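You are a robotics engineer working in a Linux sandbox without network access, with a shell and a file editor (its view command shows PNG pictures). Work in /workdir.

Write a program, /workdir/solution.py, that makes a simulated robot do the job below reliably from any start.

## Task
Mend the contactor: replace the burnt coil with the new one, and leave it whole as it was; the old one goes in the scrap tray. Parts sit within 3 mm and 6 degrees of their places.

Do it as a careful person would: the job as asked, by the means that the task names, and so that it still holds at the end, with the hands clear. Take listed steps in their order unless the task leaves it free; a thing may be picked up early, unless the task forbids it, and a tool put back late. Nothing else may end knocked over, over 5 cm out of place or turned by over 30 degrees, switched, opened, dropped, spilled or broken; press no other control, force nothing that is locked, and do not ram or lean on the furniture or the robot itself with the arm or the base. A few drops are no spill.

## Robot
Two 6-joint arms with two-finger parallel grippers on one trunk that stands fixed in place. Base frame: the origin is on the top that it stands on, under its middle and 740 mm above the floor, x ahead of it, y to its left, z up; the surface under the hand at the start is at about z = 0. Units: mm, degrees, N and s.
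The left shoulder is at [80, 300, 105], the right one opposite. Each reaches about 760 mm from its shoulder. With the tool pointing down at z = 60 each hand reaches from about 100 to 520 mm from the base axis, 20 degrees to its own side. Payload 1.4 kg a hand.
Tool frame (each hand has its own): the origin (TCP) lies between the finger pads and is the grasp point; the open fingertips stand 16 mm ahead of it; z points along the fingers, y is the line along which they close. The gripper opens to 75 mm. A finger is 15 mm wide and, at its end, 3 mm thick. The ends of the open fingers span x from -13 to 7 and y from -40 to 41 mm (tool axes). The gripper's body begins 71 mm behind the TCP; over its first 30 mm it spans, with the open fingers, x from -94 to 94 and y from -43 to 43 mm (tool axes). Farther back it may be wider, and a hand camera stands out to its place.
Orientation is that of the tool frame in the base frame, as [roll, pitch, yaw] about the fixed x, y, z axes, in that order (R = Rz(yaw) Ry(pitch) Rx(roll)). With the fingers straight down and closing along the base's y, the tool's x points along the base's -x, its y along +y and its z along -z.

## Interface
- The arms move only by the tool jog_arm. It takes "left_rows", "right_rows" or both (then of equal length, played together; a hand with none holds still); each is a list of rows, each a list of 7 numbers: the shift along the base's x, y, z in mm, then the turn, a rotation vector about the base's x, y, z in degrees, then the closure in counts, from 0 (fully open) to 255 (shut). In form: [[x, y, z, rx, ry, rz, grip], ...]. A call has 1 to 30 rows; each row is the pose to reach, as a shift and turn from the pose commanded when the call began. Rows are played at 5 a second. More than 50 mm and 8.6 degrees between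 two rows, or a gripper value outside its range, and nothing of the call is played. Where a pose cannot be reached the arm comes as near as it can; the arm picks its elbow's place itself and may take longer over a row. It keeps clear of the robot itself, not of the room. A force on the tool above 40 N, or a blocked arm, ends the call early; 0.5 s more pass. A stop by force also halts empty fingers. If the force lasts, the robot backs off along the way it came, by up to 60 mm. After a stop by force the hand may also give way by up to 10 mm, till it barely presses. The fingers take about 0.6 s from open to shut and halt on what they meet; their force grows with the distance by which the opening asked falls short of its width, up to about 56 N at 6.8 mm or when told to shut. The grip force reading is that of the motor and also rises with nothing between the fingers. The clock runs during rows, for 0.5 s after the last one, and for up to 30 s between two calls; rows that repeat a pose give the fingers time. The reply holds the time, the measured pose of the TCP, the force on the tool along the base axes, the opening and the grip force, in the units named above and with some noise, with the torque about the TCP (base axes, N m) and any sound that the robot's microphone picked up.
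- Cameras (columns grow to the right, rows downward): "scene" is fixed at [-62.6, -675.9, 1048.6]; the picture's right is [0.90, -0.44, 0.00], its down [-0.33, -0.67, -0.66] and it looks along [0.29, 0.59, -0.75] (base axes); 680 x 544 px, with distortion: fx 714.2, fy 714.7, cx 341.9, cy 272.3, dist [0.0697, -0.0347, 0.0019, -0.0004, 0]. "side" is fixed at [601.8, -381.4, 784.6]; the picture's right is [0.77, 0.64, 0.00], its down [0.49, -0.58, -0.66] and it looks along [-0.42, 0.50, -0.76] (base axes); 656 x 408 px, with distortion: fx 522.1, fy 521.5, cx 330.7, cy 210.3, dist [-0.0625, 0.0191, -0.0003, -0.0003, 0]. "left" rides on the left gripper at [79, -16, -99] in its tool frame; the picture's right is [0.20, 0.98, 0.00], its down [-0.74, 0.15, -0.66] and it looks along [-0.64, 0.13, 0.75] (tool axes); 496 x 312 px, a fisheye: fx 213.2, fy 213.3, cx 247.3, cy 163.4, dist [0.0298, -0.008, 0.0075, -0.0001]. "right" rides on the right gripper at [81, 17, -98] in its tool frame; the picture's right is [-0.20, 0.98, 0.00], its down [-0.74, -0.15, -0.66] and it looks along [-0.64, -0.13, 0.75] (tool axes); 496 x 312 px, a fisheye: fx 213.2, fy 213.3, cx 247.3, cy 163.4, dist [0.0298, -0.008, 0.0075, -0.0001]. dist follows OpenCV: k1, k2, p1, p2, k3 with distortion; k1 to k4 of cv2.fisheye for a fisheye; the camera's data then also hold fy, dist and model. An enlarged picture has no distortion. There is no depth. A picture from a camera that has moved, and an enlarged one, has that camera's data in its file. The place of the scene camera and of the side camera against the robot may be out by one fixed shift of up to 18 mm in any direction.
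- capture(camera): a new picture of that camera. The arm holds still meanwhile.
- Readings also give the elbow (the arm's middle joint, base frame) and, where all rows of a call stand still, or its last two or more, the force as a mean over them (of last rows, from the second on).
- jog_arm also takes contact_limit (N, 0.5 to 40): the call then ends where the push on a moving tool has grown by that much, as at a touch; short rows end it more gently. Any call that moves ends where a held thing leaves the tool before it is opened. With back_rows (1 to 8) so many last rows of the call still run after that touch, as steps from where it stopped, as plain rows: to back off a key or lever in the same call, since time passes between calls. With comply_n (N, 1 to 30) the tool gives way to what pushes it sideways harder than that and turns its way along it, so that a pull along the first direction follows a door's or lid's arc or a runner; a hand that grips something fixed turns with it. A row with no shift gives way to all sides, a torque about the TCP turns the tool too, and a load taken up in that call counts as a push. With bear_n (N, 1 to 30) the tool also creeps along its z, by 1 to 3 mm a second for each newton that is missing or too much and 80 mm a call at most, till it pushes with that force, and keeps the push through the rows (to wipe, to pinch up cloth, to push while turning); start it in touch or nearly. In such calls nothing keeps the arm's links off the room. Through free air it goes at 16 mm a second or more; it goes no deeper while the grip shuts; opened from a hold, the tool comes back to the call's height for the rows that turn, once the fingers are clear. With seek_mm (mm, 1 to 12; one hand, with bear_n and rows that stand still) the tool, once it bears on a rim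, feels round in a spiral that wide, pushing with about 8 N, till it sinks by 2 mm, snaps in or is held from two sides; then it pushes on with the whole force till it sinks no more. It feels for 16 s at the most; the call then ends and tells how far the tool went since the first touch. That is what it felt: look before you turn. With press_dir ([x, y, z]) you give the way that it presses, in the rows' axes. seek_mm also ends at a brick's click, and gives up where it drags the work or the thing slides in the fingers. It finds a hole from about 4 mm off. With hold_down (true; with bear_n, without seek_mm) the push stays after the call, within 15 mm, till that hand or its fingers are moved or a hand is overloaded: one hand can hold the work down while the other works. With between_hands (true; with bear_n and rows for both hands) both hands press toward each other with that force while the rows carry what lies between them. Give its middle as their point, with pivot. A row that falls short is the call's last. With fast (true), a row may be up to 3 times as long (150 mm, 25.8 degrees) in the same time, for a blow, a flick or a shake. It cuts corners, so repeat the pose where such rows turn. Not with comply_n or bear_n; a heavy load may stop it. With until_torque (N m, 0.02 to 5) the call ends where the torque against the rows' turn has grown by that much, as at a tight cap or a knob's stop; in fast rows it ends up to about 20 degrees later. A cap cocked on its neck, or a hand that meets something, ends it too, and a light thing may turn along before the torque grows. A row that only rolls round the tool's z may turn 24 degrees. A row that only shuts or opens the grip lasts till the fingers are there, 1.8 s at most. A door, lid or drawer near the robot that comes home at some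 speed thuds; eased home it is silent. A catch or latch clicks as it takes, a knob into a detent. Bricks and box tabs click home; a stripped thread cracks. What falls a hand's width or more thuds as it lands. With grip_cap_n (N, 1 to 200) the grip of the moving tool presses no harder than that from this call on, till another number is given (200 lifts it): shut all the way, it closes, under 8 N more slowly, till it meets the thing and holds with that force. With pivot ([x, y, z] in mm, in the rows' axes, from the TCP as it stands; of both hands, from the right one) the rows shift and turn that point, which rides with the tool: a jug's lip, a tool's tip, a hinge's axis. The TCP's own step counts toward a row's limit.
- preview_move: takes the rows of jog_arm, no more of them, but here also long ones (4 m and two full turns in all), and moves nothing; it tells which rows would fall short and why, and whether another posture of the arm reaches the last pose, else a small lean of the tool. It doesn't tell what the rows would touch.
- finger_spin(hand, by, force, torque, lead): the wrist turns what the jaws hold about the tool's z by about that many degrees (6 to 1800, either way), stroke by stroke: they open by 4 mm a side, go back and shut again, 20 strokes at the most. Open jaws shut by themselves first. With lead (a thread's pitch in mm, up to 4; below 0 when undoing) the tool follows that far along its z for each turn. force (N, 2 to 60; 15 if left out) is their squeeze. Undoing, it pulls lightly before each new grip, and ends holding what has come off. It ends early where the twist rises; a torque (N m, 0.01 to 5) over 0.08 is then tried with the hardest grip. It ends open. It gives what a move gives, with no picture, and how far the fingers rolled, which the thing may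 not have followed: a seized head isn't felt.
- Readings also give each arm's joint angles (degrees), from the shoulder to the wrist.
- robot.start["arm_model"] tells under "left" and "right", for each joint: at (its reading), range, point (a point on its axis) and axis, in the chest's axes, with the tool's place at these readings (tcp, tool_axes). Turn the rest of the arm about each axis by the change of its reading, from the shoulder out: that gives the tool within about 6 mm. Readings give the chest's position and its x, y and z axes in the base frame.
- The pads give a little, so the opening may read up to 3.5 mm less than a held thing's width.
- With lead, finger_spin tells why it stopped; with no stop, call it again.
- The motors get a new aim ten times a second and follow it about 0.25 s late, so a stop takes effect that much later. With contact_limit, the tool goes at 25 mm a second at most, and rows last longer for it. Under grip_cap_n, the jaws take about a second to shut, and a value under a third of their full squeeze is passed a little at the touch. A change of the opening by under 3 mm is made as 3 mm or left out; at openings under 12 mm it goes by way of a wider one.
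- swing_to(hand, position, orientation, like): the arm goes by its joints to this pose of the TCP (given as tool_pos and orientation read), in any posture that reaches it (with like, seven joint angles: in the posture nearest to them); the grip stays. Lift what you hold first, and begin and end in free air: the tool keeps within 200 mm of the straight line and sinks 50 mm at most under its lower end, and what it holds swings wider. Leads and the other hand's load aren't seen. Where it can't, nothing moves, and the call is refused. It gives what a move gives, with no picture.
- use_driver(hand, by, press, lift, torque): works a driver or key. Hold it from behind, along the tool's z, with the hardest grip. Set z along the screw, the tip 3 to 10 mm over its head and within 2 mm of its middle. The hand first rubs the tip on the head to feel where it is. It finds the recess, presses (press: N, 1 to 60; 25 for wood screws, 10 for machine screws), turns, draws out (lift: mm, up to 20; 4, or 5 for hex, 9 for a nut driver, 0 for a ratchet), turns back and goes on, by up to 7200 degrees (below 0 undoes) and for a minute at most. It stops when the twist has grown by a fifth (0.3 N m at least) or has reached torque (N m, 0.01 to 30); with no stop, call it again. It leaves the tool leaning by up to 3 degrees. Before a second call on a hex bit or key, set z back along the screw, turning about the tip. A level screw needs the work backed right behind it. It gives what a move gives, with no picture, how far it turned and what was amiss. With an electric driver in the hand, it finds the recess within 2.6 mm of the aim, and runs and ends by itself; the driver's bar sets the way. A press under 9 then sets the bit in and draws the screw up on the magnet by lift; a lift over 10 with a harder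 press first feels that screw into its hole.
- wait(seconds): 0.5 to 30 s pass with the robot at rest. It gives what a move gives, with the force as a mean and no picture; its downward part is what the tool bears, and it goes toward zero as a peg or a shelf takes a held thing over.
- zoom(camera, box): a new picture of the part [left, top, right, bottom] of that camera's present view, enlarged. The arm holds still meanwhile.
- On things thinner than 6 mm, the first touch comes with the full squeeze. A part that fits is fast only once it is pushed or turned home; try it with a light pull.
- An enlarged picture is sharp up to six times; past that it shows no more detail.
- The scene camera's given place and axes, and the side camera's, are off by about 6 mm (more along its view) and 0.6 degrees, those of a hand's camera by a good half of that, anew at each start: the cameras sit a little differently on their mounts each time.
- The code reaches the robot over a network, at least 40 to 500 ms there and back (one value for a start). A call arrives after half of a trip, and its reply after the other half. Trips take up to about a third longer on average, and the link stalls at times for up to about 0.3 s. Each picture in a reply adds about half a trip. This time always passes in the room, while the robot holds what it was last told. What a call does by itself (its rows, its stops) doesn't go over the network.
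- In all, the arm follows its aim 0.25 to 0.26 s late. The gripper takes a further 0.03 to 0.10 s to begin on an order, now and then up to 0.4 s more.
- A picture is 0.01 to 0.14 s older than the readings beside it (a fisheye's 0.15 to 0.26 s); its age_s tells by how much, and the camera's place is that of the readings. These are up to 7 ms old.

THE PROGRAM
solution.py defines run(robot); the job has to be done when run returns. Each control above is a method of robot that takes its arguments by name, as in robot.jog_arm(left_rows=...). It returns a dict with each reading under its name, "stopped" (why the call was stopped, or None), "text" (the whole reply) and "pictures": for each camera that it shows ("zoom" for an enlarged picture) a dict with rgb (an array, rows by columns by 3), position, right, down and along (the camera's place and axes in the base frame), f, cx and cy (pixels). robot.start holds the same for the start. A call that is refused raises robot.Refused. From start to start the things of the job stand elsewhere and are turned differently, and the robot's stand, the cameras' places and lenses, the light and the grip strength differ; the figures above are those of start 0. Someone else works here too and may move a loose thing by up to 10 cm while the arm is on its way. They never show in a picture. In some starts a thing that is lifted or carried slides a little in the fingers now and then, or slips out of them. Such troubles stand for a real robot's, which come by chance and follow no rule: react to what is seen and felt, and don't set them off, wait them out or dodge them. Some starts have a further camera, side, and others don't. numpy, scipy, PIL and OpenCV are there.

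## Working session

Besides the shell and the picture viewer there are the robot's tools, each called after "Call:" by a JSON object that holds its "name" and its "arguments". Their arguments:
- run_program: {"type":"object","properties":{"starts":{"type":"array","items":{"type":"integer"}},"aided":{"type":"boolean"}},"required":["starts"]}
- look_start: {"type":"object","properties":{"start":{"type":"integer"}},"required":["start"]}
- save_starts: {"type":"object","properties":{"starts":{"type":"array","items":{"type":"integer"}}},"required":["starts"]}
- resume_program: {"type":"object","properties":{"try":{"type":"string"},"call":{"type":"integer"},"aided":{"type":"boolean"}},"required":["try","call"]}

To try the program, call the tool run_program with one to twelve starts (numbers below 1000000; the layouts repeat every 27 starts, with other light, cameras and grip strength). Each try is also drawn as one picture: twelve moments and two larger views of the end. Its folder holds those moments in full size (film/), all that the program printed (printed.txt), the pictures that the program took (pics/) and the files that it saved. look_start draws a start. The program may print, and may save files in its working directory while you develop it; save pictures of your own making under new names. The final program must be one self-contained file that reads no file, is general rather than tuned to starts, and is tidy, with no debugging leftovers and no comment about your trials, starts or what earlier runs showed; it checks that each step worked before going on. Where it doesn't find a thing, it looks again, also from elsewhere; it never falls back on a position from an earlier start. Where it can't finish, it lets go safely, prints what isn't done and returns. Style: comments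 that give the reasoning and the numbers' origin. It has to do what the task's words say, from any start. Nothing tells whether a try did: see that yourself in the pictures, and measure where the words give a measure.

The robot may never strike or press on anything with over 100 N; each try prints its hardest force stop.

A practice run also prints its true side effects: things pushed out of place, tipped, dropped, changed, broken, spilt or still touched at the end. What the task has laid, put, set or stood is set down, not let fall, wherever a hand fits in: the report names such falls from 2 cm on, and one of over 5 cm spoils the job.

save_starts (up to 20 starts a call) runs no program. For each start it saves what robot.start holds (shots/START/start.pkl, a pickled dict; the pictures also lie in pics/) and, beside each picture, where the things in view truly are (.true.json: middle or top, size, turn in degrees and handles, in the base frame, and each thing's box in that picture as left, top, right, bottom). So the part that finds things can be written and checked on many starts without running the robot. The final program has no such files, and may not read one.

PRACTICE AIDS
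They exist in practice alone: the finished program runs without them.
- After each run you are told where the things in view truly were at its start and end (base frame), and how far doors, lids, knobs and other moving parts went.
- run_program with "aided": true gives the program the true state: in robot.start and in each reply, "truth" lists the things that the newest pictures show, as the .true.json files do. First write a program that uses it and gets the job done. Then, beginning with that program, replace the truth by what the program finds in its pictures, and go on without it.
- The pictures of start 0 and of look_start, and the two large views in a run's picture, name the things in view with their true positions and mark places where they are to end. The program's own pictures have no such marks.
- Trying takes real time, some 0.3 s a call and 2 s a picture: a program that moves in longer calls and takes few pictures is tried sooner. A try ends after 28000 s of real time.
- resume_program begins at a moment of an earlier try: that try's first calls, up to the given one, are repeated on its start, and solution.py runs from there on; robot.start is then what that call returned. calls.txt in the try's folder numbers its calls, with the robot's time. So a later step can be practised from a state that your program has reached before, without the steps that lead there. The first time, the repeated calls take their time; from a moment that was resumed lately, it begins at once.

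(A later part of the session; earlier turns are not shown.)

```bash
cd /workdir && cat src/f_bench.py
```

```text
# ----------------------------------------------------------------------------------------------
# The bench: what stands where, and how things are found on it.
# ----------------------------------------------------------------------------------------------

CELL = 4  # mm; the chart of the table covers what the hands can reach and the leaflet behind it
CELLS = np.stack(np.meshgrid(np.arange(70, 760, CELL), np.arange(-620, 620, CELL), [0.0], indexing="ij"), -1)[:, :, 0]
FIXED = (0.05, 0.05, 0.05, 0.02, 0.02, 0.02)  # freedom of the bolted base, in mm and degrees
SEATED = (1.5, 1.5, 1.5, 2, 2, 3)
STANDING = (4, 4, 0.7, 0.7, 0.7, 5)
LOOSE = (6, 6, 0.5, 0.3, 0.3, 8)
ASKEW = (5, 5, 5, 7, 7, 8)
GOOD, FAIR, SURE = 0.45, 0.55, 0.7  # a true fit finds 70 to 99 % of the edges; a shape in a wrong lie can still find 60 %
PAD = np.array([-4.0, 0, 6])  # the middle of the pads' outer part, in the tool's frame


class Thing:
    """Something on the table. Unless it is known, its pose T is only a guess; in a hand it has none."""

    def __init__(self, name, shape, T=None, bulk=None):
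        self.name, self.shape, self.T, self.known = name, shape, T, T is not None
        self.bulk = bulk or [solid for solid in shape.solids if np.ptp(solid.points, axis=0).min() > 1]
        self.rests = [shift(-shape.middle[0], -shape.middle[1], 0)]  # how it may lie, its middle over the origin
        self.radius = size(shape.high - shape.low) / 2

    def put_at(self, T, known=True):
        self.T, self.known = T, known

    def distance(self, points):
        """No more than each point's distance from the thing, and negative inside it."""
        local = self.T[:3, :3].T @ points.reshape(-1, 3).T - (self.T[:3, 3] @ self.T[:3, :3])[:, None]
        gap = np.maximum(self.shape.low[:, None] - local, local - self.shape.high[:, None]).max(0)
        near = gap < 70
        if near.any():
            close = local[:, near].T
            gap[near] = np.min([solid.distance(close) for solid in self.bulk], axis=0)
        return gap.reshape(points.shape[:-1])

    @property
    def middle(self):
        return apply(self.T, self.shape.middle)

    @property
    def heights(self):
        return apply(self.T, self.shape.hull)[:, 2]

    def grounded(self, turn):
        """The pose with this orientation that touches the table, its middle over the origin."""
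        T = pose(turn[:3, :3]) @ shift(*-self.shape.middle)
        return raised(T, -apply(T, self.shape.hull)[:, 2].min())


Hold = namedtuple("Hold", "turn width height cost")  # the fingers' turn about a part's z, and where their pads go


class Part(Thing):
    """A loose part.

    seat is the height of its foot in the contactor, and entry how far above that it meets its guides.
    It is best gripped with the hand pitched forward by pitch. It is as good as before when turned by symmetry.
    """

    def __init__(self, name, shape, seat, entry, holds, pitch, force=60, symmetry=180):
        hull = Solid(shape.hull, MAT, outlined=False)
        super().__init__(name, shape, bulk=[hull])
        self.seat, self.entry, self.force, self.symmetry = seat, entry, force, symmetry
        self.round = not shape.solids
        ways = []
        for hold, back, tilt in product(holds, (0, 180), range(-180, 180, 5)):
            grasp = aimed((0, 0, hold.height), tilt, hold.turn + back) @ shift(*-PAD)
            fingers = apply(grasp, finger_points(hold.width + 1))
            if all(solid.distance(fingers).min() > -0.5 for solid in shape.solids):
                ways.append((grasp, hold.width, hold.cost + abs(tilt - pitch) / 10))
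        self.grasps, self.widths, self.awkward = map(np.array, zip(*ways))
        steps = [np.linspace(a, b, int((b - a) / 10) + 2) for a, b in zip(shape.low, shape.high)]
        grid = np.stack(np.meshgrid(*steps), -1).reshape(-1, 3)
        self.skin = np.vstack([shape.hull, grid[(hull.distance(grid) < 1) & (hull.distance(grid) > -6)]])
        # It can lie on each face of its hull that its middle stands well over. The spring's two ends are alike.
        for normal in hull.planes[np.argsort(-np.abs(hull.planes[:, :3]).max(1)), :3]:
            turn = Rotation.align_vectors([(0, 0, -1), (1, 0.3, 0)], [normal, (1, 0.3, 0.1)], weights=[1e6, 1])[0]
            lie = self.grounded(turn.as_matrix())
            corners = apply(lie, shape.hull)
            steady = ConvexHull(corners[corners[:, 2] < 0.2, :2]).equations[:, 2].max() < -0.8
            if steady and all(rest[2, :3] @ lie[2, :3] < 0.9 for rest in self.rests) and lean(lie) < 181 - 5 * self.round:
                self.rests.append(lie)

    def like(self, T, other):
        """The pose T, turned about the part's axis to the other's heading as far as that leaves the part the same."""
        turn = heading(inv(T) @ other)
        return T @ spin(0, 0, turn if self.round else self.symmetry * round(turn / self.symmetry))

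    def toppling(self, lie):
        """Slants from which it drops onto this lie when let go: 0.65 of the way to where it would fall over."""
        corners = apply(lie, self.shape.hull)
        foot, height = corners[corners[:, 2] < 0.1], apply(lie, self.shape.middle)[2]
        ways = [v / size(v) for v in np.vstack([lie[:3, :3].T, -lie[:3, :3].T]) * (1, 1, 0) if size(v) > 0.8]
        return [self.grounded(spin(*0.65 * np.degrees(np.arctan2((foot @ v).max(), height)) * np.cross((0, 0, 1), v)) @ lie)
                for v in ways]


def unlike(seen, colour):
    """0 for pixels of this colour, 1 for clearly different ones. Shade counts for little, hue for much."""
    shade = np.log((seen.sum(-1) + 30) / (np.sum(colour, -1) + 30))
    return 1 - np.exp(-((hue(seen) - hue(np.asarray(colour, float))) ** 2).sum(-1) / 0.07 ** 2 - (shade / 0.9) ** 2)


def patches(mask, least=4):
    """The connected patches of a mask of the chart that are so many cells wide, each as the points of its cells."""
    count, labels = cv2.connectedComponents(cv2.morphologyEx(mask.astype(np.uint8), cv2.MORPH_OPEN, np.ones((least, least))))
    return [CELLS[labels == k] for k in range(1, count)]


def box_about(centre, radius, height):
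    return np.array([(centre[0] + radius * np.cos(a), centre[1] + radius * np.sin(a), z)
                     for a in np.radians(np.arange(0, 360, 45)) for z in (0, height)])


class Bench:
    def __init__(self):
        # Entries: the core's top is 26 mm over the coil's seat, the coil's ring 3 mm high, the carrier's
        # middle leg 14 mm long and the cover's guide walls 40 mm high. The pads' heights keep the fingertips
        # over the base's rim and the coil's ring. The wrist can only lift the cover clear when pitched by
        # 20 degrees or more. The costly holds are for a part that has fallen over. A harder squeeze than
        # 20 N can shoot the round spring out of the fingers.
        coil = [Hold(0, 46, 19.5, 0), Hold(90, 38, 19.5, 0)]
        self.old = Part("burnt coil", OLD_COIL, 20, 26, coil, 20)
        self.new = Part("new coil", NEW_COIL, 20, 26, coil, 20)
        self.spring = Part("spring", SPRING, 48, 3, [Hold(turn, 30, 17, 0) for turn in range(0, 180, 15)], 15, 20, 15)
        self.carrier = Part("carrier", CARRIER, 54, 14, [Hold(0, 40, 31, 0), Hold(90, 62, 14, 5)], 15, symmetry=360)
        self.cover = Part("cover", COVER, 24, 40, [Hold(0, 56, 55, 0), Hold(90, 45, 80, 5)], 20, symmetry=360)
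        self.parts = [self.old, self.new, self.spring, self.carrier, self.cover]
        self.base, self.tray = Thing("base", BASE), Thing("scrap tray", TRAY)
        # The chart gives the leaflet's place to about 8 mm, so it gets that much more room.
        self.leaflet = Thing("leaflet", Shape([Solid(LEAFLET.hull * (1.08, 1.04, 1.02), WHITE, False)]))
        self.stand = Thing("robot", STAND, np.eye(4))
        self.things = [self.base, self.tray, self.leaflet, self.stand, *self.parts]
        self.clutter = []  # whatever else stands on the table
        self.sights = []  # wide views, each with the hand's mat colour and what that hand had before its camera
        self.bare = np.zeros(CELLS.shape[:2], bool)

    def seat(self, part):
        return self.base.T @ shift(0, 0, part.seat)

    def standing(self, but=None):
        return [thing for thing in self.things + self.clutter if thing.T is not None and thing is not but]

    def scene(self, but=None):
        return [(thing.shape, thing.T) for thing in self.things if thing.known and thing is not but]

    def clearance(self, points, but=None):
        return np.min([thing.distance(points) for thing in self.standing(but)], axis=0)

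    # -- the chart

    def glance(self, hand):
        self.sights.append((hand.capture(), hand.mat, hand.in_front()))

    def colours(self, view, mat, height=0):
        """The colour that a view shows at each cell, in the light that makes the mat look as listed."""
        X = apply(inv(view.T), CELLS + (0, 0, height))
        uv = view.pixels(X).astype(np.float32)
        return cv2.remap(view.smooth, uv[..., 0], uv[..., 1], cv2.INTER_LINEAR) * (MAT / mat), view.shows(X), X

    def yellow_patches(self, height):
        """Yellow things in the newest sight, as they would lie at this height."""
        seen, shown, _ = self.colours(*self.sights[-1][:2], height)
        yellow = shown & (seen[..., 1] > 1.7 * seen[..., 2] + 10) & (np.abs(seen[..., 0] / (seen[..., 1] + 1) - 1.15) < 0.3)
        return patches(cv2.morphologyEx(yellow.astype(np.uint8), cv2.MORPH_CLOSE, np.ones((3, 3))), least=1)

    def judge(self, view, mat, in_front):
        """The cells that a sight shows as mat, those that no known thing comes near hiding, and its dark spots."""
        seen, shown, X = self.colours(view, mat)
        hidden = np.zeros_like(shown)
        scene = in_front + [(shape, inv(view.T) @ T) for shape, T in self.scene()]
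        hidden[shown] = trace(scene, X[shown] / X[shown][:, 2:])[3] >= 0
        light = np.clip(seen.mean(-1), 0, 255).astype(np.uint8)
        like_mat = (np.linalg.norm(hue(seen) - hue(np.array(MAT)), axis=-1) < 0.04) & (light > 0.4 * np.mean(MAT))
        clear = shown & (cv2.dilate(hidden.astype(np.uint8), np.ones((5, 5))) == 0)
        # Shadows are wide and soft, while the spring is a small dark spot of almost the mat's hue.
        return shown & ~hidden & like_mat, clear, clear & (light < 0.8 * cv2.medianBlur(light, 17))

    def chart(self):
        """Marks the bare mat. Returns the middles of the patches that neither it nor a known thing accounts for."""
        mat, clear, dark = np.sum([self.judge(*sight) for sight in self.sights], axis=0)
        self.bare = (mat > 0) & (dark <= 0.55 * clear)
        # A larger patch is the table's edge, and a farther one is out of the hands' way.
        found = [patch for patch in patches((clear > 0) & ~self.bare)
                 if np.ptp(patch, axis=0).max() < 260 and patch[:, 0].min() < 560]
        # What is not known is taken as 55 mm high, and as a little wider than it shows.
        self.clutter = [Thing("something", Shape([Solid(np.vstack([patch + corner for corner in box_about((0, 0), 10, 55)]),
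                                                        GREY, False)]), np.eye(4)) for patch in found]
        return [patch.mean(0) for patch in found]

    def strike_out(self, centre, radius):
        self.bare &= np.linalg.norm(CELLS[..., :2] - centre[:2], axis=-1) > radius

    def still_bare(self, hand, centre, radius):
        """Whether the mat is free there, as far as the hand can see past its load."""
        mat, clear, _ = self.judge(hand.capture(), hand.mat, hand.in_front())
        return not patches(clear & ~mat & (np.linalg.norm(CELLS[..., :2] - centre[:2], axis=-1) < radius))

    def place_leaflet(self):
        """Its foot is a rectangle without bare mat inside and with much of it along the front and the ends."""
        best, middle = 0, np.array(self.bare.shape[::-1]) / 2
        depth, length = (int(side / CELL) for side in (LEAFLET.high - LEAFLET.low)[:2])
        for angle in range(-40, 41):
            M = cv2.getRotationMatrix2D(tuple(middle), -angle, 1)
            bare = cv2.warpAffine(self.bare.astype(np.float32), M, self.bare.shape[::-1])
            inner, outer = (cv2.boxFilter(bare, -1, (length + 2 * band, depth + 2 * band), normalize=False,
                                          borderType=cv2.BORDER_CONSTANT) for band in (0, 3))
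            score = outer - 2 * inner
            if score.max() > best:
                row, column = np.unravel_index(score.argmax(), score.shape)
                column, row = cv2.invertAffineTransform(M) @ (column, row, 1)
                best = score.max()
                self.leaflet.put_at(shift(*(CELLS[0, 0] + (CELL * row, CELL * column, 0))) @ spin(0, 0, angle))

    # -- single things

    def lies(self, thing, centre):
        """Lists of the ways in which a thing may lie near a point, likeliest first, each with its freedom."""
        def headed(rests, step):
            return [spin(0, 0, turn) @ rest for rest in rests for turn in range(0, 360, step)]
        yield headed(thing.rests[:1], 15), LOOSE
        if isinstance(thing, Part) and thing.T is not None:
            # It may have come down on the contactor, at any height and tilted a little.
            near = size((centre - self.base.middle)[:2]) < 150
            slants = [spin(x, y, z) @ thing.T for x, y in ((0, 0), (20, 0), (-20, 0), (0, 20), (0, -20)) for z in (-25, 0, 25)]
            yield [raised(thing.grounded(T), z) for T in slants for z in range(0, 101 if near else 1, 16)], ASKEW
            yield headed(thing.rests[1:], 20), ASKEW
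            if near:
                yield [raised(T, z) for T in headed(thing.rests, 30) for z in (20, 42, 64)], ASKEW

    def recognise(self, hand, thing, centre, reach, lists):
        """Looks for a thing within reach of a point, in these lies. Returns a fit, or None.

        Its picture in each lie is slid over a close view; the best few matches are then fitted.
        """
        n, others = 124, self.scene(but=thing)
        top = max(thing.shape.high[2], 0 if thing.T is None else thing.heights.max())
        view = hand.zoom(box_about(centre, reach + 0.7 * thing.radius, top))
        seen = cv2.resize(view.smooth, (n, n), interpolation=cv2.INTER_AREA) * (MAT / hand.mat)
        uv = (np.stack(np.meshgrid(np.arange(n), np.arange(n)), -1).reshape(-1, 2) + 0.5) * view.rgb.shape[1::-1] / n - 0.5
        rays = view.rays(uv)
        depth, behind, _, _ = trace([(shape, inv(view.T) @ T) for shape, T in others] + hand.in_front(), rays)
        # For each pixel: how high up the known thing is that it shows, and how ill that explains its colour.
        cover = view.T[2, 3] + np.minimum(depth, 1e4) * np.minimum(rays @ view.T[2, :3], -1e-3)
        unexplained = unlike(seen, behind.reshape(n, n, 3))

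        @lru_cache(maxsize=None)
        def gain(colour, height):
            """What each pixel gains by this colour; 0.2 is allowed for the perspective, which changes as it slides."""
            return ((unexplained - unlike(seen, colour) + 0.2) * (cover.reshape(n, n) < height)).astype(np.float32)

        def match(lie):
            middle = np.r_[centre[:2], apply(lie, thing.shape.middle)[2]]
            anchor = np.abs(uv - view.pixels(apply(inv(view.T), middle))).sum(1).argmin()
            places = view.on_level(uv, middle[2])
            _, colours, _, hit = trace([(thing.shape, inv(view.T) @ shift(*centre[:2], 0) @ lie)], rays)
            score = np.zeros((n, n))
            for colour in map(tuple, np.unique(colours[hit == 0], axis=0)):
                mask = ((colours == colour).all(1) & (hit == 0)).reshape(n, n).astype(np.float32)
                score += cv2.filter2D(gain(WIRES if colour == STEEL else colour, round(middle[2]) + 8), -1, mask,
                                      anchor=(int(anchor % n), int(anchor // n)), borderType=cv2.BORDER_CONSTANT)
            score = np.where(np.linalg.norm(places - middle, axis=1) < reach, score.ravel(), 0)
            return score.max() * (score.max() > 0.1 * (hit == 0).sum()), shift(*places[score.argmax(), :2], 0) @ lie

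        def candidates():
            # A part that has slid down into the contactor shows too little to be matched, so its way is tried first.
            if isinstance(thing, Part) and thing.T is not None and size((thing.middle - self.base.T[:3, 3])[:2]) < 40:
                yield [raised(thing.like(self.seat(thing), thing.T), z) for z in range(0, thing.entry + 4, 4)], SEATED
            for lies, freedom in lists:
                matches = sorted(map(match, lies), key=lambda found: -found[0])[:8 if freedom is ASKEW else 4]
                yield [T for score, T in matches if score > 0], freedom
        for places, freedom in candidates():
            fits = [hand.measure(view, thing.shape, T, freedom, others) for T in places]
            best = max(fits, key=lambda fit: fit.quality, default=None)
            if best and best.quality > GOOD:
                close = hand.zoom(apply(best.place, thing.shape.hull))
                for _ in range(2):
                    best = hand.measure(close, thing.shape, best.place, freedom, others)
                if best.quality > SURE:
                    return best
        return None
```

```bash
cd /workdir && cat src/g_planner.py
```

```text
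# ----------------------------------------------------------------------------------------------
# Planning: which hand, which grasp, where to set a part down, and the way there.
# ----------------------------------------------------------------------------------------------

FREE_AIR = 12  # mm between a hand, or its load, and anything else before it may leave its upright path
SPARE = 1.5  # mm and degrees that a plan keeps in reserve, as a part never sits in the fingers quite as planned
CRUISE = 48  # mm over the table in between: that clears the tray and the coils wherever they have been moved

# The upright path to a grasp: how far the hand must rise from it, empty and loaded, and how wide it can open.
Column = namedtuple("Column", "empty loaded opening")
# Where a part may go: poses, their costs, and a test of a pose's index that is too slow to make for all.
Goals = namedtuple("Goals", "place poses costs suits", defaults=[lambda k: True])


def hand_balls(side):
    """Centres and radii of balls that fill the gripper's body, the camera on its stick and the wrist."""
    return np.array([(x, y, -77, 10) for x in range(-88, 3, 18) for y in (-38, -13, 13, 38)]
                    + [(x, y, -96, 20) for x in (-76, -44, -12) for y in (-26, 26)]
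                    + [(30, -5 * side, -92, 12), (55, -11 * side, -95, 12), (79, -16 * side, -99, 20)]
                    + [(-44, 0, z, 45) for z in (-130, -170, -210, -250)], float)


class Planner:
    def __init__(self, bench, hands):
        self.bench, self.hands = bench, hands
        self.random = np.random.default_rng(0)
        self.mishaps = []  # where the tool was at each trouble since a part last got to its place

    def room(self, points, but=None):
        """Each point's distance from the table and the things."""
        return np.minimum(self.bench.clearance(points, but), points[..., 2])

    def body_room(self, hand, q):
        """For each posture, the least distance of hand and forearm from the things and the waiting arm."""
        balls = hand_balls(hand.side)
        forearm = carried(twist(hand.error[:6]) @ hand.arm.links(q)[2], np.linspace(*hand.arm.points[2:4], 6))
        centres = np.concatenate([carried(hand.tool_at(q), balls[:, :3]), forearm], axis=1)
        # The waiting arm takes up two corners of the table: one for its foot and elbow, one for its hand.
        waiting = np.min([np.maximum(centres[..., 0] - x, y + hand.side * centres[..., 1])
                          for x, y in ((140, 200), (200, 335))], axis=0)
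        return (np.minimum(self.room(centres), waiting) - np.r_[balls[:, 3], [50] * 6]).min(1)

    def strain(self, hand, tools, spare):
        """What these poses cost: nearness to a joint's limit, a stretched or folded elbow, a joint turned far."""
        q = hand.joints_for(tools)
        slack, elbow = hand.slack(q), q[..., 2]
        cost = (np.maximum(10 - slack, 0) / 3 + np.maximum(80 - elbow, 0) / 7 + np.maximum(elbow - 115, 0) / 5
                + np.maximum(q[..., 0] - 55, 0) / 8 + (q[..., 5] / 60) ** 2 + ((q[..., 4] - 90) / 40) ** 2)
        # The next plan should not be the one that has just failed: not within 40 mm and 20 degrees of it.
        for T in self.mishaps:
            apart = ((tools - T) ** 2 * (4, 4, 4, 40.0 ** -2)).sum((1, 2))
            cost += 8 * np.exp(-apart) + self.random.random(cost.shape)
        return np.where(slack > 1.5 + spare, cost, np.inf)

    def column(self, hand, part, T, grasp, width, spare):
        """The Column for this grasp of the part at T; None where it is blocked or out of reach."""
        lifts = np.arange(0, 135, 5)
        tools = np.array([raised(T @ grasp, lift) for lift in lifts])
        tools = tools[:np.cumprod(np.isfinite(self.strain(hand, tools, spare))).sum()]
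        if len(tools) < 3:
            return None
        was, part.T = part.T, T
        try:
            body = self.body_room(hand, hand.joints_for(tools))
            if body[0] < 2 + 2 * spare:
                return None
            shut, load = (self.room(carried(tools, points), part).min(1)
                          for points in (finger_points(round(width)), apply(inv(grasp), part.skin)))
            # 10 mm free on each side of the part, or less where something stands near.
            for opening in (round(min(width + gap, FULL_OPENING)) for gap in (20, 13, 8)):
                wide = self.room(carried(tools, finger_points(opening)), part).min(1)
                span = np.vstack([np.linspace((0, -opening / 2, 16), (0, opening / 2, 16), 9), finger_points(opening)])
                over = part.distance(carried(tools, span)).min(1)
                tops = [np.min(rooms, axis=0) >= FREE_AIR for rooms in ((body, wide, over), (body, shut, load))]
                way = slice(0, max(top.argmax() for top in tops) + 1)
                if (all(top.any() for top in tops) and body[way].min() >= 2 + 2 * spare
                        and min(wide[way].min(), shut[way].min()) >= 0.8 + spare / 2):
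                    return Column(*(lifts[top.argmax()] for top in tops), opening)
        finally:
            part.T = was
        return None

    @staticmethod
    def downward(part, T):
        """Indices of the grasps that come from above, within 55 degrees, and close about level."""
        tools = T @ part.grasps
        return np.flatnonzero((tools[:, 2, 2] < -0.57) & (np.abs(tools[:, 2, 1]) < 0.57))

    def spots(self, part):
        """Places of bare mat with room for the part and the fingers, and what each costs."""
        bench, radius = self.bench, size((part.shape.high - part.shape.low)[:2]) / 2
        bare = CELL * cv2.distanceTransform(np.pad(bench.bare, 1).astype(np.uint8), cv2.DIST_L2, 5)[1:-1, 1:-1]
        points = CELLS[::6, ::6][(bare[::6, ::6] > radius + 12) & (CELLS[::6, ::6, 0] < 520)]
        gap = bench.clearance(points + (0, 0, 4), but=part) - radius
        offset = apply(inv(bench.base.T), points)
        # Close by, but not crowded, and not where the camera hangs while a hand is in the contactor.
        cost = (np.linalg.norm(offset, axis=1) / 60 + np.maximum(80 - gap, 0) / 12
                + 4 * ((np.abs(offset[:, 1]) < 90) & (offset[:, 0] > -220)) + np.maximum(offset[:, 0] - 30, 0) / 30)
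        return points[gap > 25], cost[gap > 25]

    def goals(self, part, place, lies):
        """Goals for the part in its seat, or in one of these lies in the tray or on the table."""
        if place == "seat":
            turns = np.arange(0, 360, part.symmetry)
            # Even the round spring goes back as it was, where that is no trouble.
            return Goals(place, np.array([self.bench.seat(part) @ spin(0, 0, turn) for turn in turns]),
                         part.round * np.minimum(turns, 360 - turns) / 20)
        if place == "tray":
            points, costs = apply(self.bench.tray.T, [(0, 0, 3), (30, 0, 3), (-30, 0, 3)]), np.array([0, 3, 3])
        else:
            points, costs = self.spots(part)
        turned = np.array([spin(0, 0, turn) @ lie for lie in lies for turn in range(0, 360, 30)])
        poses = np.tile(turned, (len(points), 1, 1))
        poses[:, :3, 3] += np.repeat(points, len(turned), axis=0)
        return Goals(place, poses, np.repeat(costs, len(turned)))

    def destination(self, hand, part, grasp, width, goals, spare):
        """The cheapest of these goals that the hand reaches with this grasp, as (cost, pose, column), or None."""
        possible = np.flatnonzero(np.isfinite(goals.costs) & (goals.poses[:, 2] @ grasp[:, 2] < -0.57))
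        if len(possible):
            costs = goals.costs[possible] + self.strain(hand, goals.poses[possible] @ grasp, spare)
            for k in np.argsort(costs)[:min(np.isfinite(costs).sum(), 30)]:
                T = goals.poses[possible[k]]
                column = goals.suits(possible[k]) and self.column(hand, part, T, grasp, width, spare)
                if column:
                    return costs[k] + (width + 20 - column.opening) / 4, T, column
        return None

    def stops(self, part, rests, onward, slanted=False):
        """Goals on the table, in these rests, from which one new grasp takes the part to the onward goals."""
        grips = [(hand, part.grasps[k], part.widths[k]) for hand in self.hands for rest in rests
                 for k in self.random.permutation(self.downward(part, rest))[:60 // len(rests)]]
        grips = [(hand, *grip) for hand, *grip in grips if self.destination(hand, part, *grip, onward, SPARE)]
        pairs = [(lie, rest) for rest in rests for lie in (part.toppling(rest) if slanted else [rest])]
        released, settled = (self.goals(part, "table", lies) for lies in zip(*pairs))
        strains = np.array([self.strain(hand, settled.poses @ grasp, SPARE) for hand, grasp, _ in grips]
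                           + [np.full(len(settled.poses), np.inf)])

        @lru_cache(maxsize=None)
        def suits(k):
            return any(self.column(grips[j][0], part, settled.poses[k], *grips[j][1:], SPARE)
                       for j in np.argsort(strains[:, k])[:6] if np.isfinite(strains[j, k]))
        return Goals("table", released.poses, released.costs + strains.min(0), suits)

    def stages(self, part, T, place):
        """Where a part that lies as in T may go next, best first: to its place, or to a stop on the way."""
        upright, lie = part.rests[:1], max(part.rests, key=lambda rest: rest[2, :3] @ T[2, :3])
        final = self.goals(part, place, upright)
        yield final
        if lean(T) < 45:
            if place != "table":
                yield self.stops(part, upright, final)
            return
        # A fallen part is stood up by quarter turns, after a stop that gives it the heading for that.
        standing = self.goals(part, "table", upright + part.toppling(upright[0]))
        yield standing
        if place == "tray":
            yield self.goals(part, place, [lie])
        if lean(T) > 120:
            standing = self.stops(part, [rest for rest in part.rests if 60 < lean(rest) < 120], standing, slanted=True)
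            yield standing
        yield self.stops(part, [lie], standing)

    def best_grip(self, part, place, spare):
        """The hand and grasp with which the part comes nearest to its place, as (hand, grasp, width, column)."""
        usable = self.downward(part, part.T)
        choices = [(cost + part.awkward[k], hand, part.grasps[k], part.widths[k]) for hand in self.hands
                   for k, cost in zip(usable, self.strain(hand, part.T @ part.grasps[usable], spare)) if cost < np.inf]
        choices.sort(key=lambda choice: choice[0])

        @lru_cache(maxsize=None)
        def column(k):
            return self.column(choices[k][1], part, part.T, *choices[k][2:], spare)
        for goals in self.stages(part, part.T, place) if any(map(column, range(len(choices)))) else ():
            found = []
            for k, (cost, hand, grasp, width) in enumerate(choices[:200]):
                end = column(k) and self.destination(hand, part, grasp, width, goals, spare)
                if end:
                    found.append((cost + end[0] + (width + 20 - column(k).opening) / 4, k))
                if len(found) == 8:
                    break
            if found:
                k = min(found)[1]
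                return *choices[k][1:], column(k)
        return None

    def taking(self, part, place):
        """The best grip; failing that a tighter one, or one that only brings the part to a better spot."""
        for aim, spare in product(dict.fromkeys((place, "table")), (SPARE, 0.3)):
            grip = self.best_grip(part, aim, spare)
            if grip:
                return grip
        raise Trouble(f"no hand can get at the {part.name}")

    def leaving(self, hand, place):
        """Where the hand takes its load, as (place, pose, column)."""
        for aim in dict.fromkeys((place, "table")):
            for goals in self.stages(hand.load, hand.tool @ hand.hold, aim):
                end = self.destination(hand, hand.load, inv(hand.hold), hand.width, goals, 0)
                if end:
                    return goals.place, *end[1:]
        raise Trouble(f"there is no place for the {hand.load.name}")

    def route(self, hand, goal):
        """Joint angles along a free way to these; with less room to spare only where there is no other."""
        points = finger_points(round(hand.width))[::2]
        if hand.load:
            points = np.vstack([points, apply(hand.hold, hand.load.skin)])

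        def measure(q):
            tools = hand.tool_at(q)
            X = carried(tools, points)
            return tools[:, :3, 3], np.minimum(self.room(X).min(1), self.body_room(hand, q)), X[..., 2].min(1)
        ends = np.array([hand.q, goal])
        ends_at, ends_room, ends_low = measure(ends)
        for comfort in (1, 0.5, 0):
            def free(q):
                """Away from both ends the way keeps 25 mm of room, as the arm cuts corners, and its height."""
                at, room, low = measure(q)
                away = comfort * np.linalg.norm(at[:, None] - ends_at, axis=2)
                aside = comfort * np.linalg.norm((at[:, None] - ends_at)[..., :2], axis=2)
                return ((room >= np.minimum((np.minimum(ends_room, FREE_AIR) - 2 + away / 5).min(1), 10 + 15 * comfort))
                        & (low >= np.minimum((ends_low - 3 + aside).min(1), comfort * np.clip(ends_low[1] - 3, CRUISE, 100))))
            path = self.search(hand, ends, free)
            if path is not None:
                return path
        raise Trouble("no free way")

    @staticmethod
    def search(hand, ends, free):
        """A short and low path between two postures, or None.

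        Postures above and beside the direct way are the nodes of a graph. Its shortest path is checked,
        and blocked legs are struck out till one is free.
        """
        def leg(a, b):
            """1.5 degrees of a joint move the tool by about 10 mm."""
            return np.linspace(a, b, int(np.abs(b - a).max() / 1.5) + 2)[1:]
        if free(leg(*ends)).all():
            return leg(*ends)
        direct = hand.tool_at(np.linspace(*ends, 7))
        heights = np.r_[direct[:, 2, 3].min() + np.array([0, 20, 40, 60, 80, 105, 135, 170, 220]), direct[[0, -1], 2, 3] + 15]
        offsets = [(0, 0), (60, 0), (-60, 0), (0, 60), (0, -60), (-60, 100 * hand.side)]
        q = hand.joints_for(np.array([shift(x, y, z - T[2, 3]) @ T for T in direct for z in heights for x, y in offsets]))
        # At its limit the wrist stops, and the tool pitches forward instead.
        q = np.clip(np.vstack([ends, q]), hand.arm.limits[:, 0] + 2, hand.arm.limits[:, 1] - 2)
        nodes = np.vstack([ends, q[free(q)]])
        at = hand.tool_at(nodes)[:, :3, 3]
        length = np.linalg.norm(at[:, None] - at, axis=2) + np.linalg.norm(nodes[:, None] - nodes, axis=2)
        # What is carried high falls far if it slips. Legs join neighbours only, so that most of them are free.
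        cost = 10 + length * (1 + (at[:, None, 2] + at[:, 2]) / 300)
        cost[length > 60 + length[0, 1] / 4] = np.inf
        checked = set()
        for _ in range(200):
            towards_goal, way = dijkstra(cost, indices=1, return_predecessors=True)[1], [0]
            if towards_goal[0] < 0:
                break
            while way[-1] != 1:
                way.append(towards_goal[way[-1]])
            for a, b in set(zip(way, way[1:])) - checked:
                if free(leg(nodes[a], nodes[b])).all():
                    checked.add((a, b))
                else:
                    cost[a, b] = cost[b, a] = np.inf
            if checked.issuperset(zip(way, way[1:])):
                return np.vstack([leg(nodes[a], nodes[b]) for a, b in zip(way, way[1:])])
        return None
```

```bash
cd /workdir && cat src/h_job.py
```

```text
# ----------------------------------------------------------------------------------------------
# The job.
# ----------------------------------------------------------------------------------------------

# Lookouts of the left hand (mirrored for the right): position, pitch, yaw. The first three are over 5 cm
# above the contactor and short of the leaflet, wherever those stand. At the last a hand waits, swung aside.
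LOOKOUTS = [((220, 300, 165), 0, -25), ((230, 150, 190), 8, -10), ((220, 190, 185), 8, -60),
            ((340, 300, 200), 15, -55), ((210, 360, 165), 0, 35), ((120, 440, 165), 0, 70)]
NARROW = 12  # mm; opened no more than this, the fingers hide least


def gap_between(shape, A, B):
    """How far the corners of a shape at A are from those at B: sideways at its foot, and in height."""
    foot = np.array([(x, y, 0) for x in (shape.low[0], shape.high[0]) for y in (shape.low[1], shape.high[1])])
    gap = apply(A, foot) - apply(B, foot)
    return np.linalg.norm(gap[:, :2], axis=1).max(), gap[:, 2].mean()


class Job:
    def __init__(self, robot):
        self.robot = robot
        self.hands = [Hand(robot, "left", 1), Hand(robot, "right", -1)]
        self.bench = Bench()
        self.planner = Planner(self.bench, self.hands)
        self.busy = None  # the hand that is away from where it waits
        self.way_up = None  # while that hand is down among things: the height from which it came
        self.fast = False  # whether the cover has been pressed home
        self.shaken = False  # whether the parts in the contactor may have been knocked since they were last seen
        self.failures = 0  # troubles since a part was last put somewhere

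    @property
    def load(self):
        return self.busy and self.busy.load

    # -- getting about

    def lookout(self, hand, k):
        (x, y, z), pitch, yaw = LOOKOUTS[k]
        return hand.arm.joints(aimed((x, hand.side * y, z), pitch, hand.side * yaw))

    def travel(self, hand, q):
        """Takes a hand to a posture in free air. Only one hand is out over the work at a time."""
        if self.busy is not hand:
            self.withdraw()
        self.busy = hand
        if np.abs(q - hand.q).max() > 1:
            hand.follow(self.planner.route(hand, q), 14 if hand.load else 32)

    def withdraw(self):
        if self.busy:
            self.travel(self.busy, self.lookout(self.busy, -1))
        self.busy = None

    def rise(self, hand, height):
        """Goes straight up to this height, or as far as the arm reaches."""
        tools = line(hand.tool, raised(hand.tool, max(height - hand.tool[2, 3], 0)), mm=3)
        reach = np.cumprod(hand.slack(hand.joints_for(tools)) > 0.5).sum()
        if reach:
            hand.straight(tools[reach - 1], pace=6, free=False)
        self.way_up = None

    # -- looking

    def look(self, hand, thing=None, freedom=STANDING):
        """One close view: corrects the hand by the base, and measures its load and this thing anew.

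        Returns whether the thing is where it should be; if not, it is no longer known.
        """
        bench, load = self.bench, hand.load
        with_base = (thing is None and load is None) or size((hand.tool[:3, 3] - bench.base.middle)[:2]) < 70
        points = [apply(bench.base.T, BASE.hull)] if with_base else []
        points += [apply(thing.T, thing.shape.hull)] if thing else []
        points += [apply(hand.tool @ hand.hold, load.shape.hull)] if load else []
        view = hand.zoom(np.vstack(points))
        if load:
            self.check_load(hand, view)
        if with_base:
            fit = hand.measure(view, BASE, bench.base.T, FIXED, bench.scene(but=bench.base))
            if fit.quality > GOOD:
                hand.believe(fit)
            elif thing is None:
                return False
        if thing:
            fit = hand.measure(view, thing.shape, thing.T, freedom, bench.scene(but=thing))
            if fit.count < 60 and fit.quality <= FAIR:
                return thing.known  # it is hidden from here, which tells nothing
            thing.known = fit.quality > FAIR
            if not thing.known:
                return False
            hand.believe(fit)
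            thing.T = fit.place
        return True

    def check_load(self, hand, view):
        """Measures how the part sits in the fingers. It can slide along the pads and turn between them."""
        part, best, needed = hand.load, None, GOOD
        scene = hand.in_front()[:1] + [(shape, inv(hand.camera) @ T) for shape, T in self.bench.scene()]
        for slide, spread in [(0, (1.5, 0.7, 1.5, 1.5, 2, 1.5))] + [(slide, (6, 1, 6, 3, 10, 3)) for slide in (0, 10, 20)]:
            guess = inv(hand.camera) @ raised(hand.tool @ hand.hold, -slide)
            fit = Fit(view, part.shape, guess, spread, scene, inv(hand.hold) @ shift(*PAD))
            if not slide and fit.count < 60 and fit.quality <= GOOD:
                return  # it is hidden from the camera, which tells nothing
            if fit.quality > needed:
                best, needed = fit, fit.quality + 0.05
            if fit.quality > SURE:
                break
        if best is None:
            raise Trouble(f"the {part.name} is not seen in the fingers")
        hand.hold = hand.mount @ best.T

    def prepare(self):
        """Lifts the hands from where they start, finds each camera's place on its hand and swings them aside."""
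        for hand in (hand for hand in self.hands if hand.mount is hand.listed_mount):
            hand.follow(hand.arm.joints(line(hand.read, hand.arm.forward(self.lookout(hand, 0)))), 32)
            for k in (0, 4, 5):
                self.travel(hand, self.lookout(hand, k))
                if hand.find_mount():
                    break
            hand.open(NARROW)
            self.withdraw()

    def survey(self):
        """Finds the contactor and the leaflet, and charts the bare mat."""
        bench = self.bench
        fits = sorted(filter(None, map(self.find_contactor, self.hands)), key=lambda found: -found[1].quality)
        if not fits:
            raise Trouble("the contactor was not found")
        gap = between(fits[0][1].place, fits[-1][1].place)
        if size(gap[:3]) > 120 or size(gap[3:]) > 20:  # more than the hands' errors can make
            fits, gap = fits[:1], np.zeros(6)
        # Each hand errs in its own way. The room's frame is laid halfway, and both hands are tied to it.
        middle = moved(fits[0][1].place, gap / 2)
        bench.base.put_at(shift(*middle[:2, 3], 0) @ spin(0, 0, heading(middle)))
        for hand, fit in fits:
            hand.believe(fit)
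            hand.anchor(bench.base.T @ spin(0, 0, -heading(fit.place)) @ shift(*-fit.place[:2, 3], 0))
        for part in (bench.old, bench.spring, bench.carrier, bench.cover):
            part.put_at(bench.seat(part))
        bench.sights.clear()
        self.look_round((0, 1))
        # The robot's own mast stands where the readings put it, which is a little off in the room's frame.
        offsets = [hand.tool_at(q) - hand.arm.forward(q) for hand in self.hands for q in [self.lookout(hand, 1)]]
        bench.stand.T = shift(*np.mean(offsets, axis=0)[:2, 3], 0)
        bench.place_leaflet()

    def find_contactor(self, hand):
        """Its fault label, 18 x 80 mm of yellow, gives it away; so do the leaflet's drawings, till they are fitted."""
        bench, whole = self.bench, Thing("contactor", WHOLE)
        for k in range(3):
            self.travel(hand, self.lookout(hand, k))
            bench.glance(hand)
            labels = [patch.mean(0) for patch in bench.yellow_patches(8) if 15 < len(patch) < 250]
            for label in sorted(labels, key=size)[:4]:
                fit = bench.recognise(hand, whole, label, 80, bench.lies(whole, label))
                if fit:
                    return hand, fit
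        return None

    def go_and_see(self, hand, k):
        """Takes a hand to a lookout, unless something stands there, and corrects it by the base."""
        q = self.lookout(hand, k)
        if min(self.planner.body_room(hand, q[None])[0],
               self.planner.room(apply(hand.tool_at(q), finger_points(NARROW))).min()) < 15:
            return False
        self.travel(hand, q)
        if hand.width > NARROW + 5:
            hand.open(NARROW)
        if hand.faces(self.bench.base.middle):
            self.look(hand)
        return True

    def look_round(self, lookouts):
        """Adds the sights from these lookouts to the chart, and returns its odd patches."""
        for hand, k in product(self.hands, lookouts):
            if self.go_and_see(hand, k):
                self.bench.glance(hand)
        return self.bench.chart()

    def pick_out(self, hand, thing, centre, reach, thorough=True):
        """Whether the hand, as it stands, finds the thing near this point."""
        lists = self.bench.lies(thing, centre)
        fit = hand.faces(centre) and self.bench.recognise(hand, thing, centre, reach, lists if thorough else [next(lists)])
        if fit:
            hand.believe(fit)
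            # The shapes look the same after a half turn, so the heading that is nearer to the old one is kept.
            flip = thing.T is not None and thing.shape is not SPRING and abs(heading(inv(fit.place) @ thing.T)) > 90
            thing.put_at(fit.place @ spin(0, 0, 180 * flip))
        return bool(fit)

    def seek(self, thing, centre, reach, views, thorough=True):
        """Looks for the thing near a point from so many of the lookouts that see it best."""
        def distance(choice):
            hand, k = choice
            X = apply(inv(hand.tool_at(self.lookout(hand, k)) @ hand.mount), centre)
            return size(X) ** 2 / max(X[2], 1) + 1000 * (not hand.lens.shows(X) or X[1] > 0.35 * X[2])  # the fingers' side
        for hand, k in sorted(product(self.hands, range(len(LOOKOUTS) - 1)), key=distance):
            if views and self.go_and_see(hand, k):
                if self.pick_out(hand, thing, centre, reach, thorough):
                    return True
                views -= 1
        return False

    def find(self, thing):
        """Looks for a thing where it was last, then wherever the chart has an odd patch, from ever more lookouts."""
        bench = self.bench
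        if thing.T is not None:
            centre = thing.middle * (1, 1, 0)
            if self.busy and self.pick_out(self.busy, thing, centre, 75) or self.seek(thing, centre, 110, views=1):
                return
            bench.sights.clear()
        for lookouts, views in (((), 1) if bench.sights else ((0, 1), 1)), ((2, 3, 4), 2):
            centres = self.look_round(lookouts)
            if thing.T is not None:
                centres = sorted(centres + [other.middle * (1, 1, 0) for other in (bench.base, bench.tray) if other.known],
                                 key=lambda centre: size(centre - thing.middle))
            if any(self.seek(thing, centre, 55, views, thorough) for thorough in (False, True)[:1 + (thing.T is not None)]
                   for centre in centres):
                bench.chart()
                return
        bench.sights.clear()
        raise Trouble(f"the {thing.name} was not found")

    # -- taking and putting

    def is_in(self, part, place):
        """Whether the part, as last seen, is in this place."""
        bench = self.bench
        if not part.known or place == "tray" and bench.tray.T is None:
            return False
        if place == "seat":
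            gap = between(part.like(bench.seat(part), part.T), part.T)
            return size(gap[:2]) < 2.4 and abs(gap[2]) < 1.6 and size(gap[3:]) < 4.5  # 3 mm and 6 degrees are asked
        if place == "tray":
            x, y, _ = apply(inv(bench.tray.T), part.middle)
            return abs(x) < 50 and abs(y) < 35 and part.heights.min() < 8
        return part.heights.min() < 7 and bench.base.distance(apply(part.T, part.skin)).min() > 0

    def steer(self, hand, part, now, goal, tolerance):
        """Looks and corrects till now() is within tolerance of goal(); both are poses of this part.

        The joints stick and slip by some tenths of a millimetre, so this is a matter of trying till it fits.
        """
        for attempt in range(12):
            if not self.look(hand, None if hand.load else part, SEATED):
                raise Trouble("the work is not seen")
            sideways, height = gap_between(part.shape, now(), goal())
            if sideways < tolerance * (1 + attempt / 8) and -1 - attempt / 8 < height < 1 + tolerance:
                return
            hand.nudge(goal() @ inv(now()) @ hand.tool, now()[:3, 3])
        raise Trouble("the hand does not settle")

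    def take(self, part, place):
        """Grips the part and lifts it into free air. Returns early where it has been moved meanwhile."""
        hand, grasp, width, column = self.planner.taking(part, place)
        planned, freedom = part.T, STANDING if self.is_in(part, "table") else SEATED
        self.shaken |= freedom is SEATED and not self.is_in(part, "seat")
        self.travel(hand, hand.joints_for(raised(planned @ grasp, column.empty)))
        hand.open(column.opening)

        def target():
            """The grasp keeps the planned heading, which matters where the part is round."""
            return part.like(part.T, planned)
        if not self.look(hand, part, freedom) or gap_between(part.shape, planned, target())[0] > 8:
            return
        hand.straight(raised(target() @ grasp, column.empty))
        self.way_up = hand.tool[2, 3]
        if size(hand.straight(raised(target() @ grasp, 2))[:3]) > 10:
            raise Trouble(f"the fingers met something beside the {part.name}")
        self.steer(hand, part, lambda: hand.tool @ inv(grasp), target, 1.3)
        hand.shut(part.force)
        if abs(hand.width - width) > 4:
            raise Trouble(f"the fingers did not close on the {part.name}")
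        hand.load, hand.hold, start = part, inv(hand.tool) @ part.T, hand.tool
        part.put_at(None, known=False)
        self.way_up, self.fast = start[2, 3] + column.loaded, False
        hand.straight(raised(start, 7), pace=4, free=False)
        for force in range(6, 36, 3):  # a tight part needs up to 25 N; the arm stops itself at 40
            if hand.tool[2, 3] > start[2, 3] + 3.5:
                break
            if hand.bear(force) or force == 33:
                raise Trouble(f"the {part.name} does not come free")
        hand.straight(raised(start, column.loaded), pace=6, free=False)
        self.way_up = None
        self.look(hand)

    def put(self, hand, place):
        """Takes the load to this place, or to a stop on the way, and leaves it there, unless the place has changed."""
        part, bench = hand.load, self.bench
        place, goal, column = self.planner.leaving(hand, place)
        self.travel(hand, hand.joints_for(raised(goal, column.loaded) @ inv(hand.hold)))
        if place == "tray":
            planned = bench.tray.T
            if not (self.look(hand, bench.tray) or self.pick_out(hand, bench.tray, planned[:3, 3], 110)):
                bench.strike_out(planned[:3, 3], 190)  # someone may have moved it by 100 mm
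                return
            if gap_between(TRAY, planned, bench.tray.T)[0] > 12:
                return
            goal = bench.tray.T @ inv(planned) @ goal
        elif place == "table":
            self.look(hand)
            if not bench.still_bare(hand, apply(goal, part.shape.middle), part.radius + 10):
                bench.strike_out(apply(goal, part.shape.middle), part.radius)
                return
        self.way_up = (raised(goal, column.loaded) @ inv(hand.hold))[2, 3]
        if place != "seat":
            self.set_down(hand, goal)
        elif not self.insert(hand, goal, column.loaded):
            return
        self.release(hand, column.opening, column.empty)
        self.look(hand, part, SEATED)
        self.failures = 0
        if place != "table":
            self.planner.mishaps.clear()

    def release(self, hand, opening, rise):
        hand.load.put_at(hand.tool @ hand.hold, known=False)
        self.way_up = hand.tool[2, 3] + rise
        hand.open(opening)
        self.rise(hand, self.way_up)

    def set_down(self, hand, goal):
        """Away from the contactor the table's height is known to about 5 mm, so the last stretch goes by touch."""
        hand.straight(raised(goal, 8) @ inv(hand.hold))
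        if not hand.lower(25) or (hand.tool @ hand.hold)[2, 3] > goal[2, 3] + 12:
            self.bench.strike_out(goal[:3, 3], hand.load.radius)
            raise Trouble(f"the {hand.load.name} does not get down to the table")

    def insert(self, hand, seat, top):
        """Lines the part up just over its guides and lets it down. Returns False if what is under it is amiss."""
        part, bench = hand.load, self.bench

        def now():
            return hand.tool @ hand.hold

        def height():
            return now()[2, 3] - seat[2, 3]
        self.steer(hand, part, now, lambda: raised(part.like(seat, now()), min(height(), top)), 3)
        under = bench.parts[bench.parts.index(part) - 1]
        if self.shaken and under is not bench.old:
            self.shaken = False
            if not (self.look(hand, under, SEATED) and self.is_in(under, "seat")):
                self.way_up = None
                return False
        for attempt in range(4):
            # Each new attempt aims 1 mm aside, in case the pictures mislead.
            goal = shift(*min(attempt, 1) * apply(spin(0, 0, 120 * attempt), (1, 0, 0))) @ seat
            self.steer(hand, part, now, lambda: raised(part.like(goal, now()), part.entry + 2.5), 0.7)
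            # The spring's ring is so low that its rim cannot be told from its floor by touch.
            if hand.lower(height() - part.entry + 3.5) or part.round:
                hand.feel_round()
            if 8 < height() < part.entry - 1.5:
                hand.straight(raised(part.like(seat, now()), 3) @ inv(hand.hold), pace=5, free=False)
            hand.lower(height() + 3)
            self.look(hand)
            if part is bench.cover and height() < 8:
                self.press(hand)
                return True
            if height() < min(part.entry / 2, 3):
                return True
        self.shaken = True
        raise Trouble(f"the {part.name} stops short of its seat")

    def press(self, hand):
        """Pushes till the cover snaps on, which takes 25 N at most."""
        for force in range(10, 35, 4):
            stop = hand.bear(-force)
            snapped = "snap" in hand.reply["text"]
            if stop or snapped:
                break
        hand.relax()
        if not snapped:
            # The microphone may have missed it. A pull of 4 N is too little to open it again.
            start = hand.tool[2, 3]
            hand.bear(4)
            hand.relax()
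            if hand.tool[2, 3] > start + 2.5:
                raise Trouble("the cover has not snapped on")
        self.fast = True

    def unload(self):
        """The last resort with a load that can be brought nowhere: it is lowered onto whatever is under it."""
        if self.load:
            hand = self.busy
            for _ in range(25):
                if hand.straight(raised(hand.tool, -12), pace=5, free=False)[2] < -9:
                    break
            hand.relax()
            self.release(hand, hand.width + 13, 2 * hand.load.radius)

    def recover(self):
        """After a trouble: backs out the way the hand came, and finds out whether it still has its load."""
        hand, part = self.busy, self.load
        if hand is None:
            return
        hand.friction = FRICTION  # what was learned while something was in the way is wrong
        hand.relax()
        if part and hand.width < NARROW:
            # It has fallen, so it is now somewhere under the fingertips.
            part.put_at(hand.tool @ hand.hold, known=False)
            part.T = raised(part.T, -min(part.heights.min(), part.heights.max() - hand.tool[2, 3] + 30))
            hand.open(NARROW)
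            self.way_up, self.shaken = max(hand.tool[2, 3] + 20, self.way_up or 0, 120), True
        elif not part and hand.grip == 255:
            hand.open(max(hand.width, 30) + 13)
        if self.way_up is not None:
            self.rise(hand, self.way_up)
        if self.failures > 4:
            self.unload()

    # -- the order of the work

    def remaining(self):
        """The steps still to do, as (part, place), in the leaflet's order."""
        bench = self.bench
        steps = [(bench.old, "tray")] + [(part, "seat") for part in bench.parts[1:]]
        while steps and self.is_in(*steps[0]) and (steps[0][0] is not bench.cover or self.fast):
            steps.pop(0)
        return steps

    def advance(self):
        """Does the one thing that the state of the bench calls for. Returns whether the job is done."""
        bench = self.bench
        if not bench.leaflet.known:
            self.prepare()
            self.survey()
        lost = [thing for thing in [bench.tray, *bench.parts] if not thing.known and thing is not self.load]
        if lost:
            self.put(self.busy, "table") if self.load else self.find(lost[0])
            return False
        steps = self.remaining()
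        if not steps:
            self.withdraw()
            return True
        # Whatever is on the contactor out of its turn goes to the table first, from the top down.
        top = max((part for part, _ in steps if part.known and not self.is_in(part, "table")),
                  key=lambda part: part.heights.max(), default=steps[0][0])
        part, place = steps[0] if top is steps[0][0] else (top, "table")
        if self.load:
            self.put(self.busy, place if self.load is part and self.failures < 2 else "table")
        else:
            self.take(part, place)
        return False

    def run(self):
        """Eight takes and eight puts do the job; the other rounds are for mishaps."""
        troubles, trouble = (Trouble, self.robot.Refused, np.linalg.LinAlgError), None
        for _ in range(80):
            try:
                if trouble:
                    self.recover()
                trouble = None
                if self.advance():
                    print("The contactor is mended, and the burnt coil is in the scrap tray.")
                    return
            except troubles as error:
                trouble, self.failures = error, self.failures + 1
                self.planner.mishaps.append((self.busy or self.hands[0]).tool)
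                if self.failures > 8:
                    break
        for step in (self.recover, self.unload, self.withdraw):
            try:
                step()
            except troubles as error:
                print(f"Could not clear the hands away: {error}")
        left = [f"{part.name} into {'the scrap tray' if place == 'tray' else 'its seat'}" for part, place in self.remaining()]
        print(f"Giving up ({trouble or 'too many mishaps'}). Not done: {', '.join(left) or 'clearing the hands away'}.")


def run(robot):
    Job(robot).run()
```

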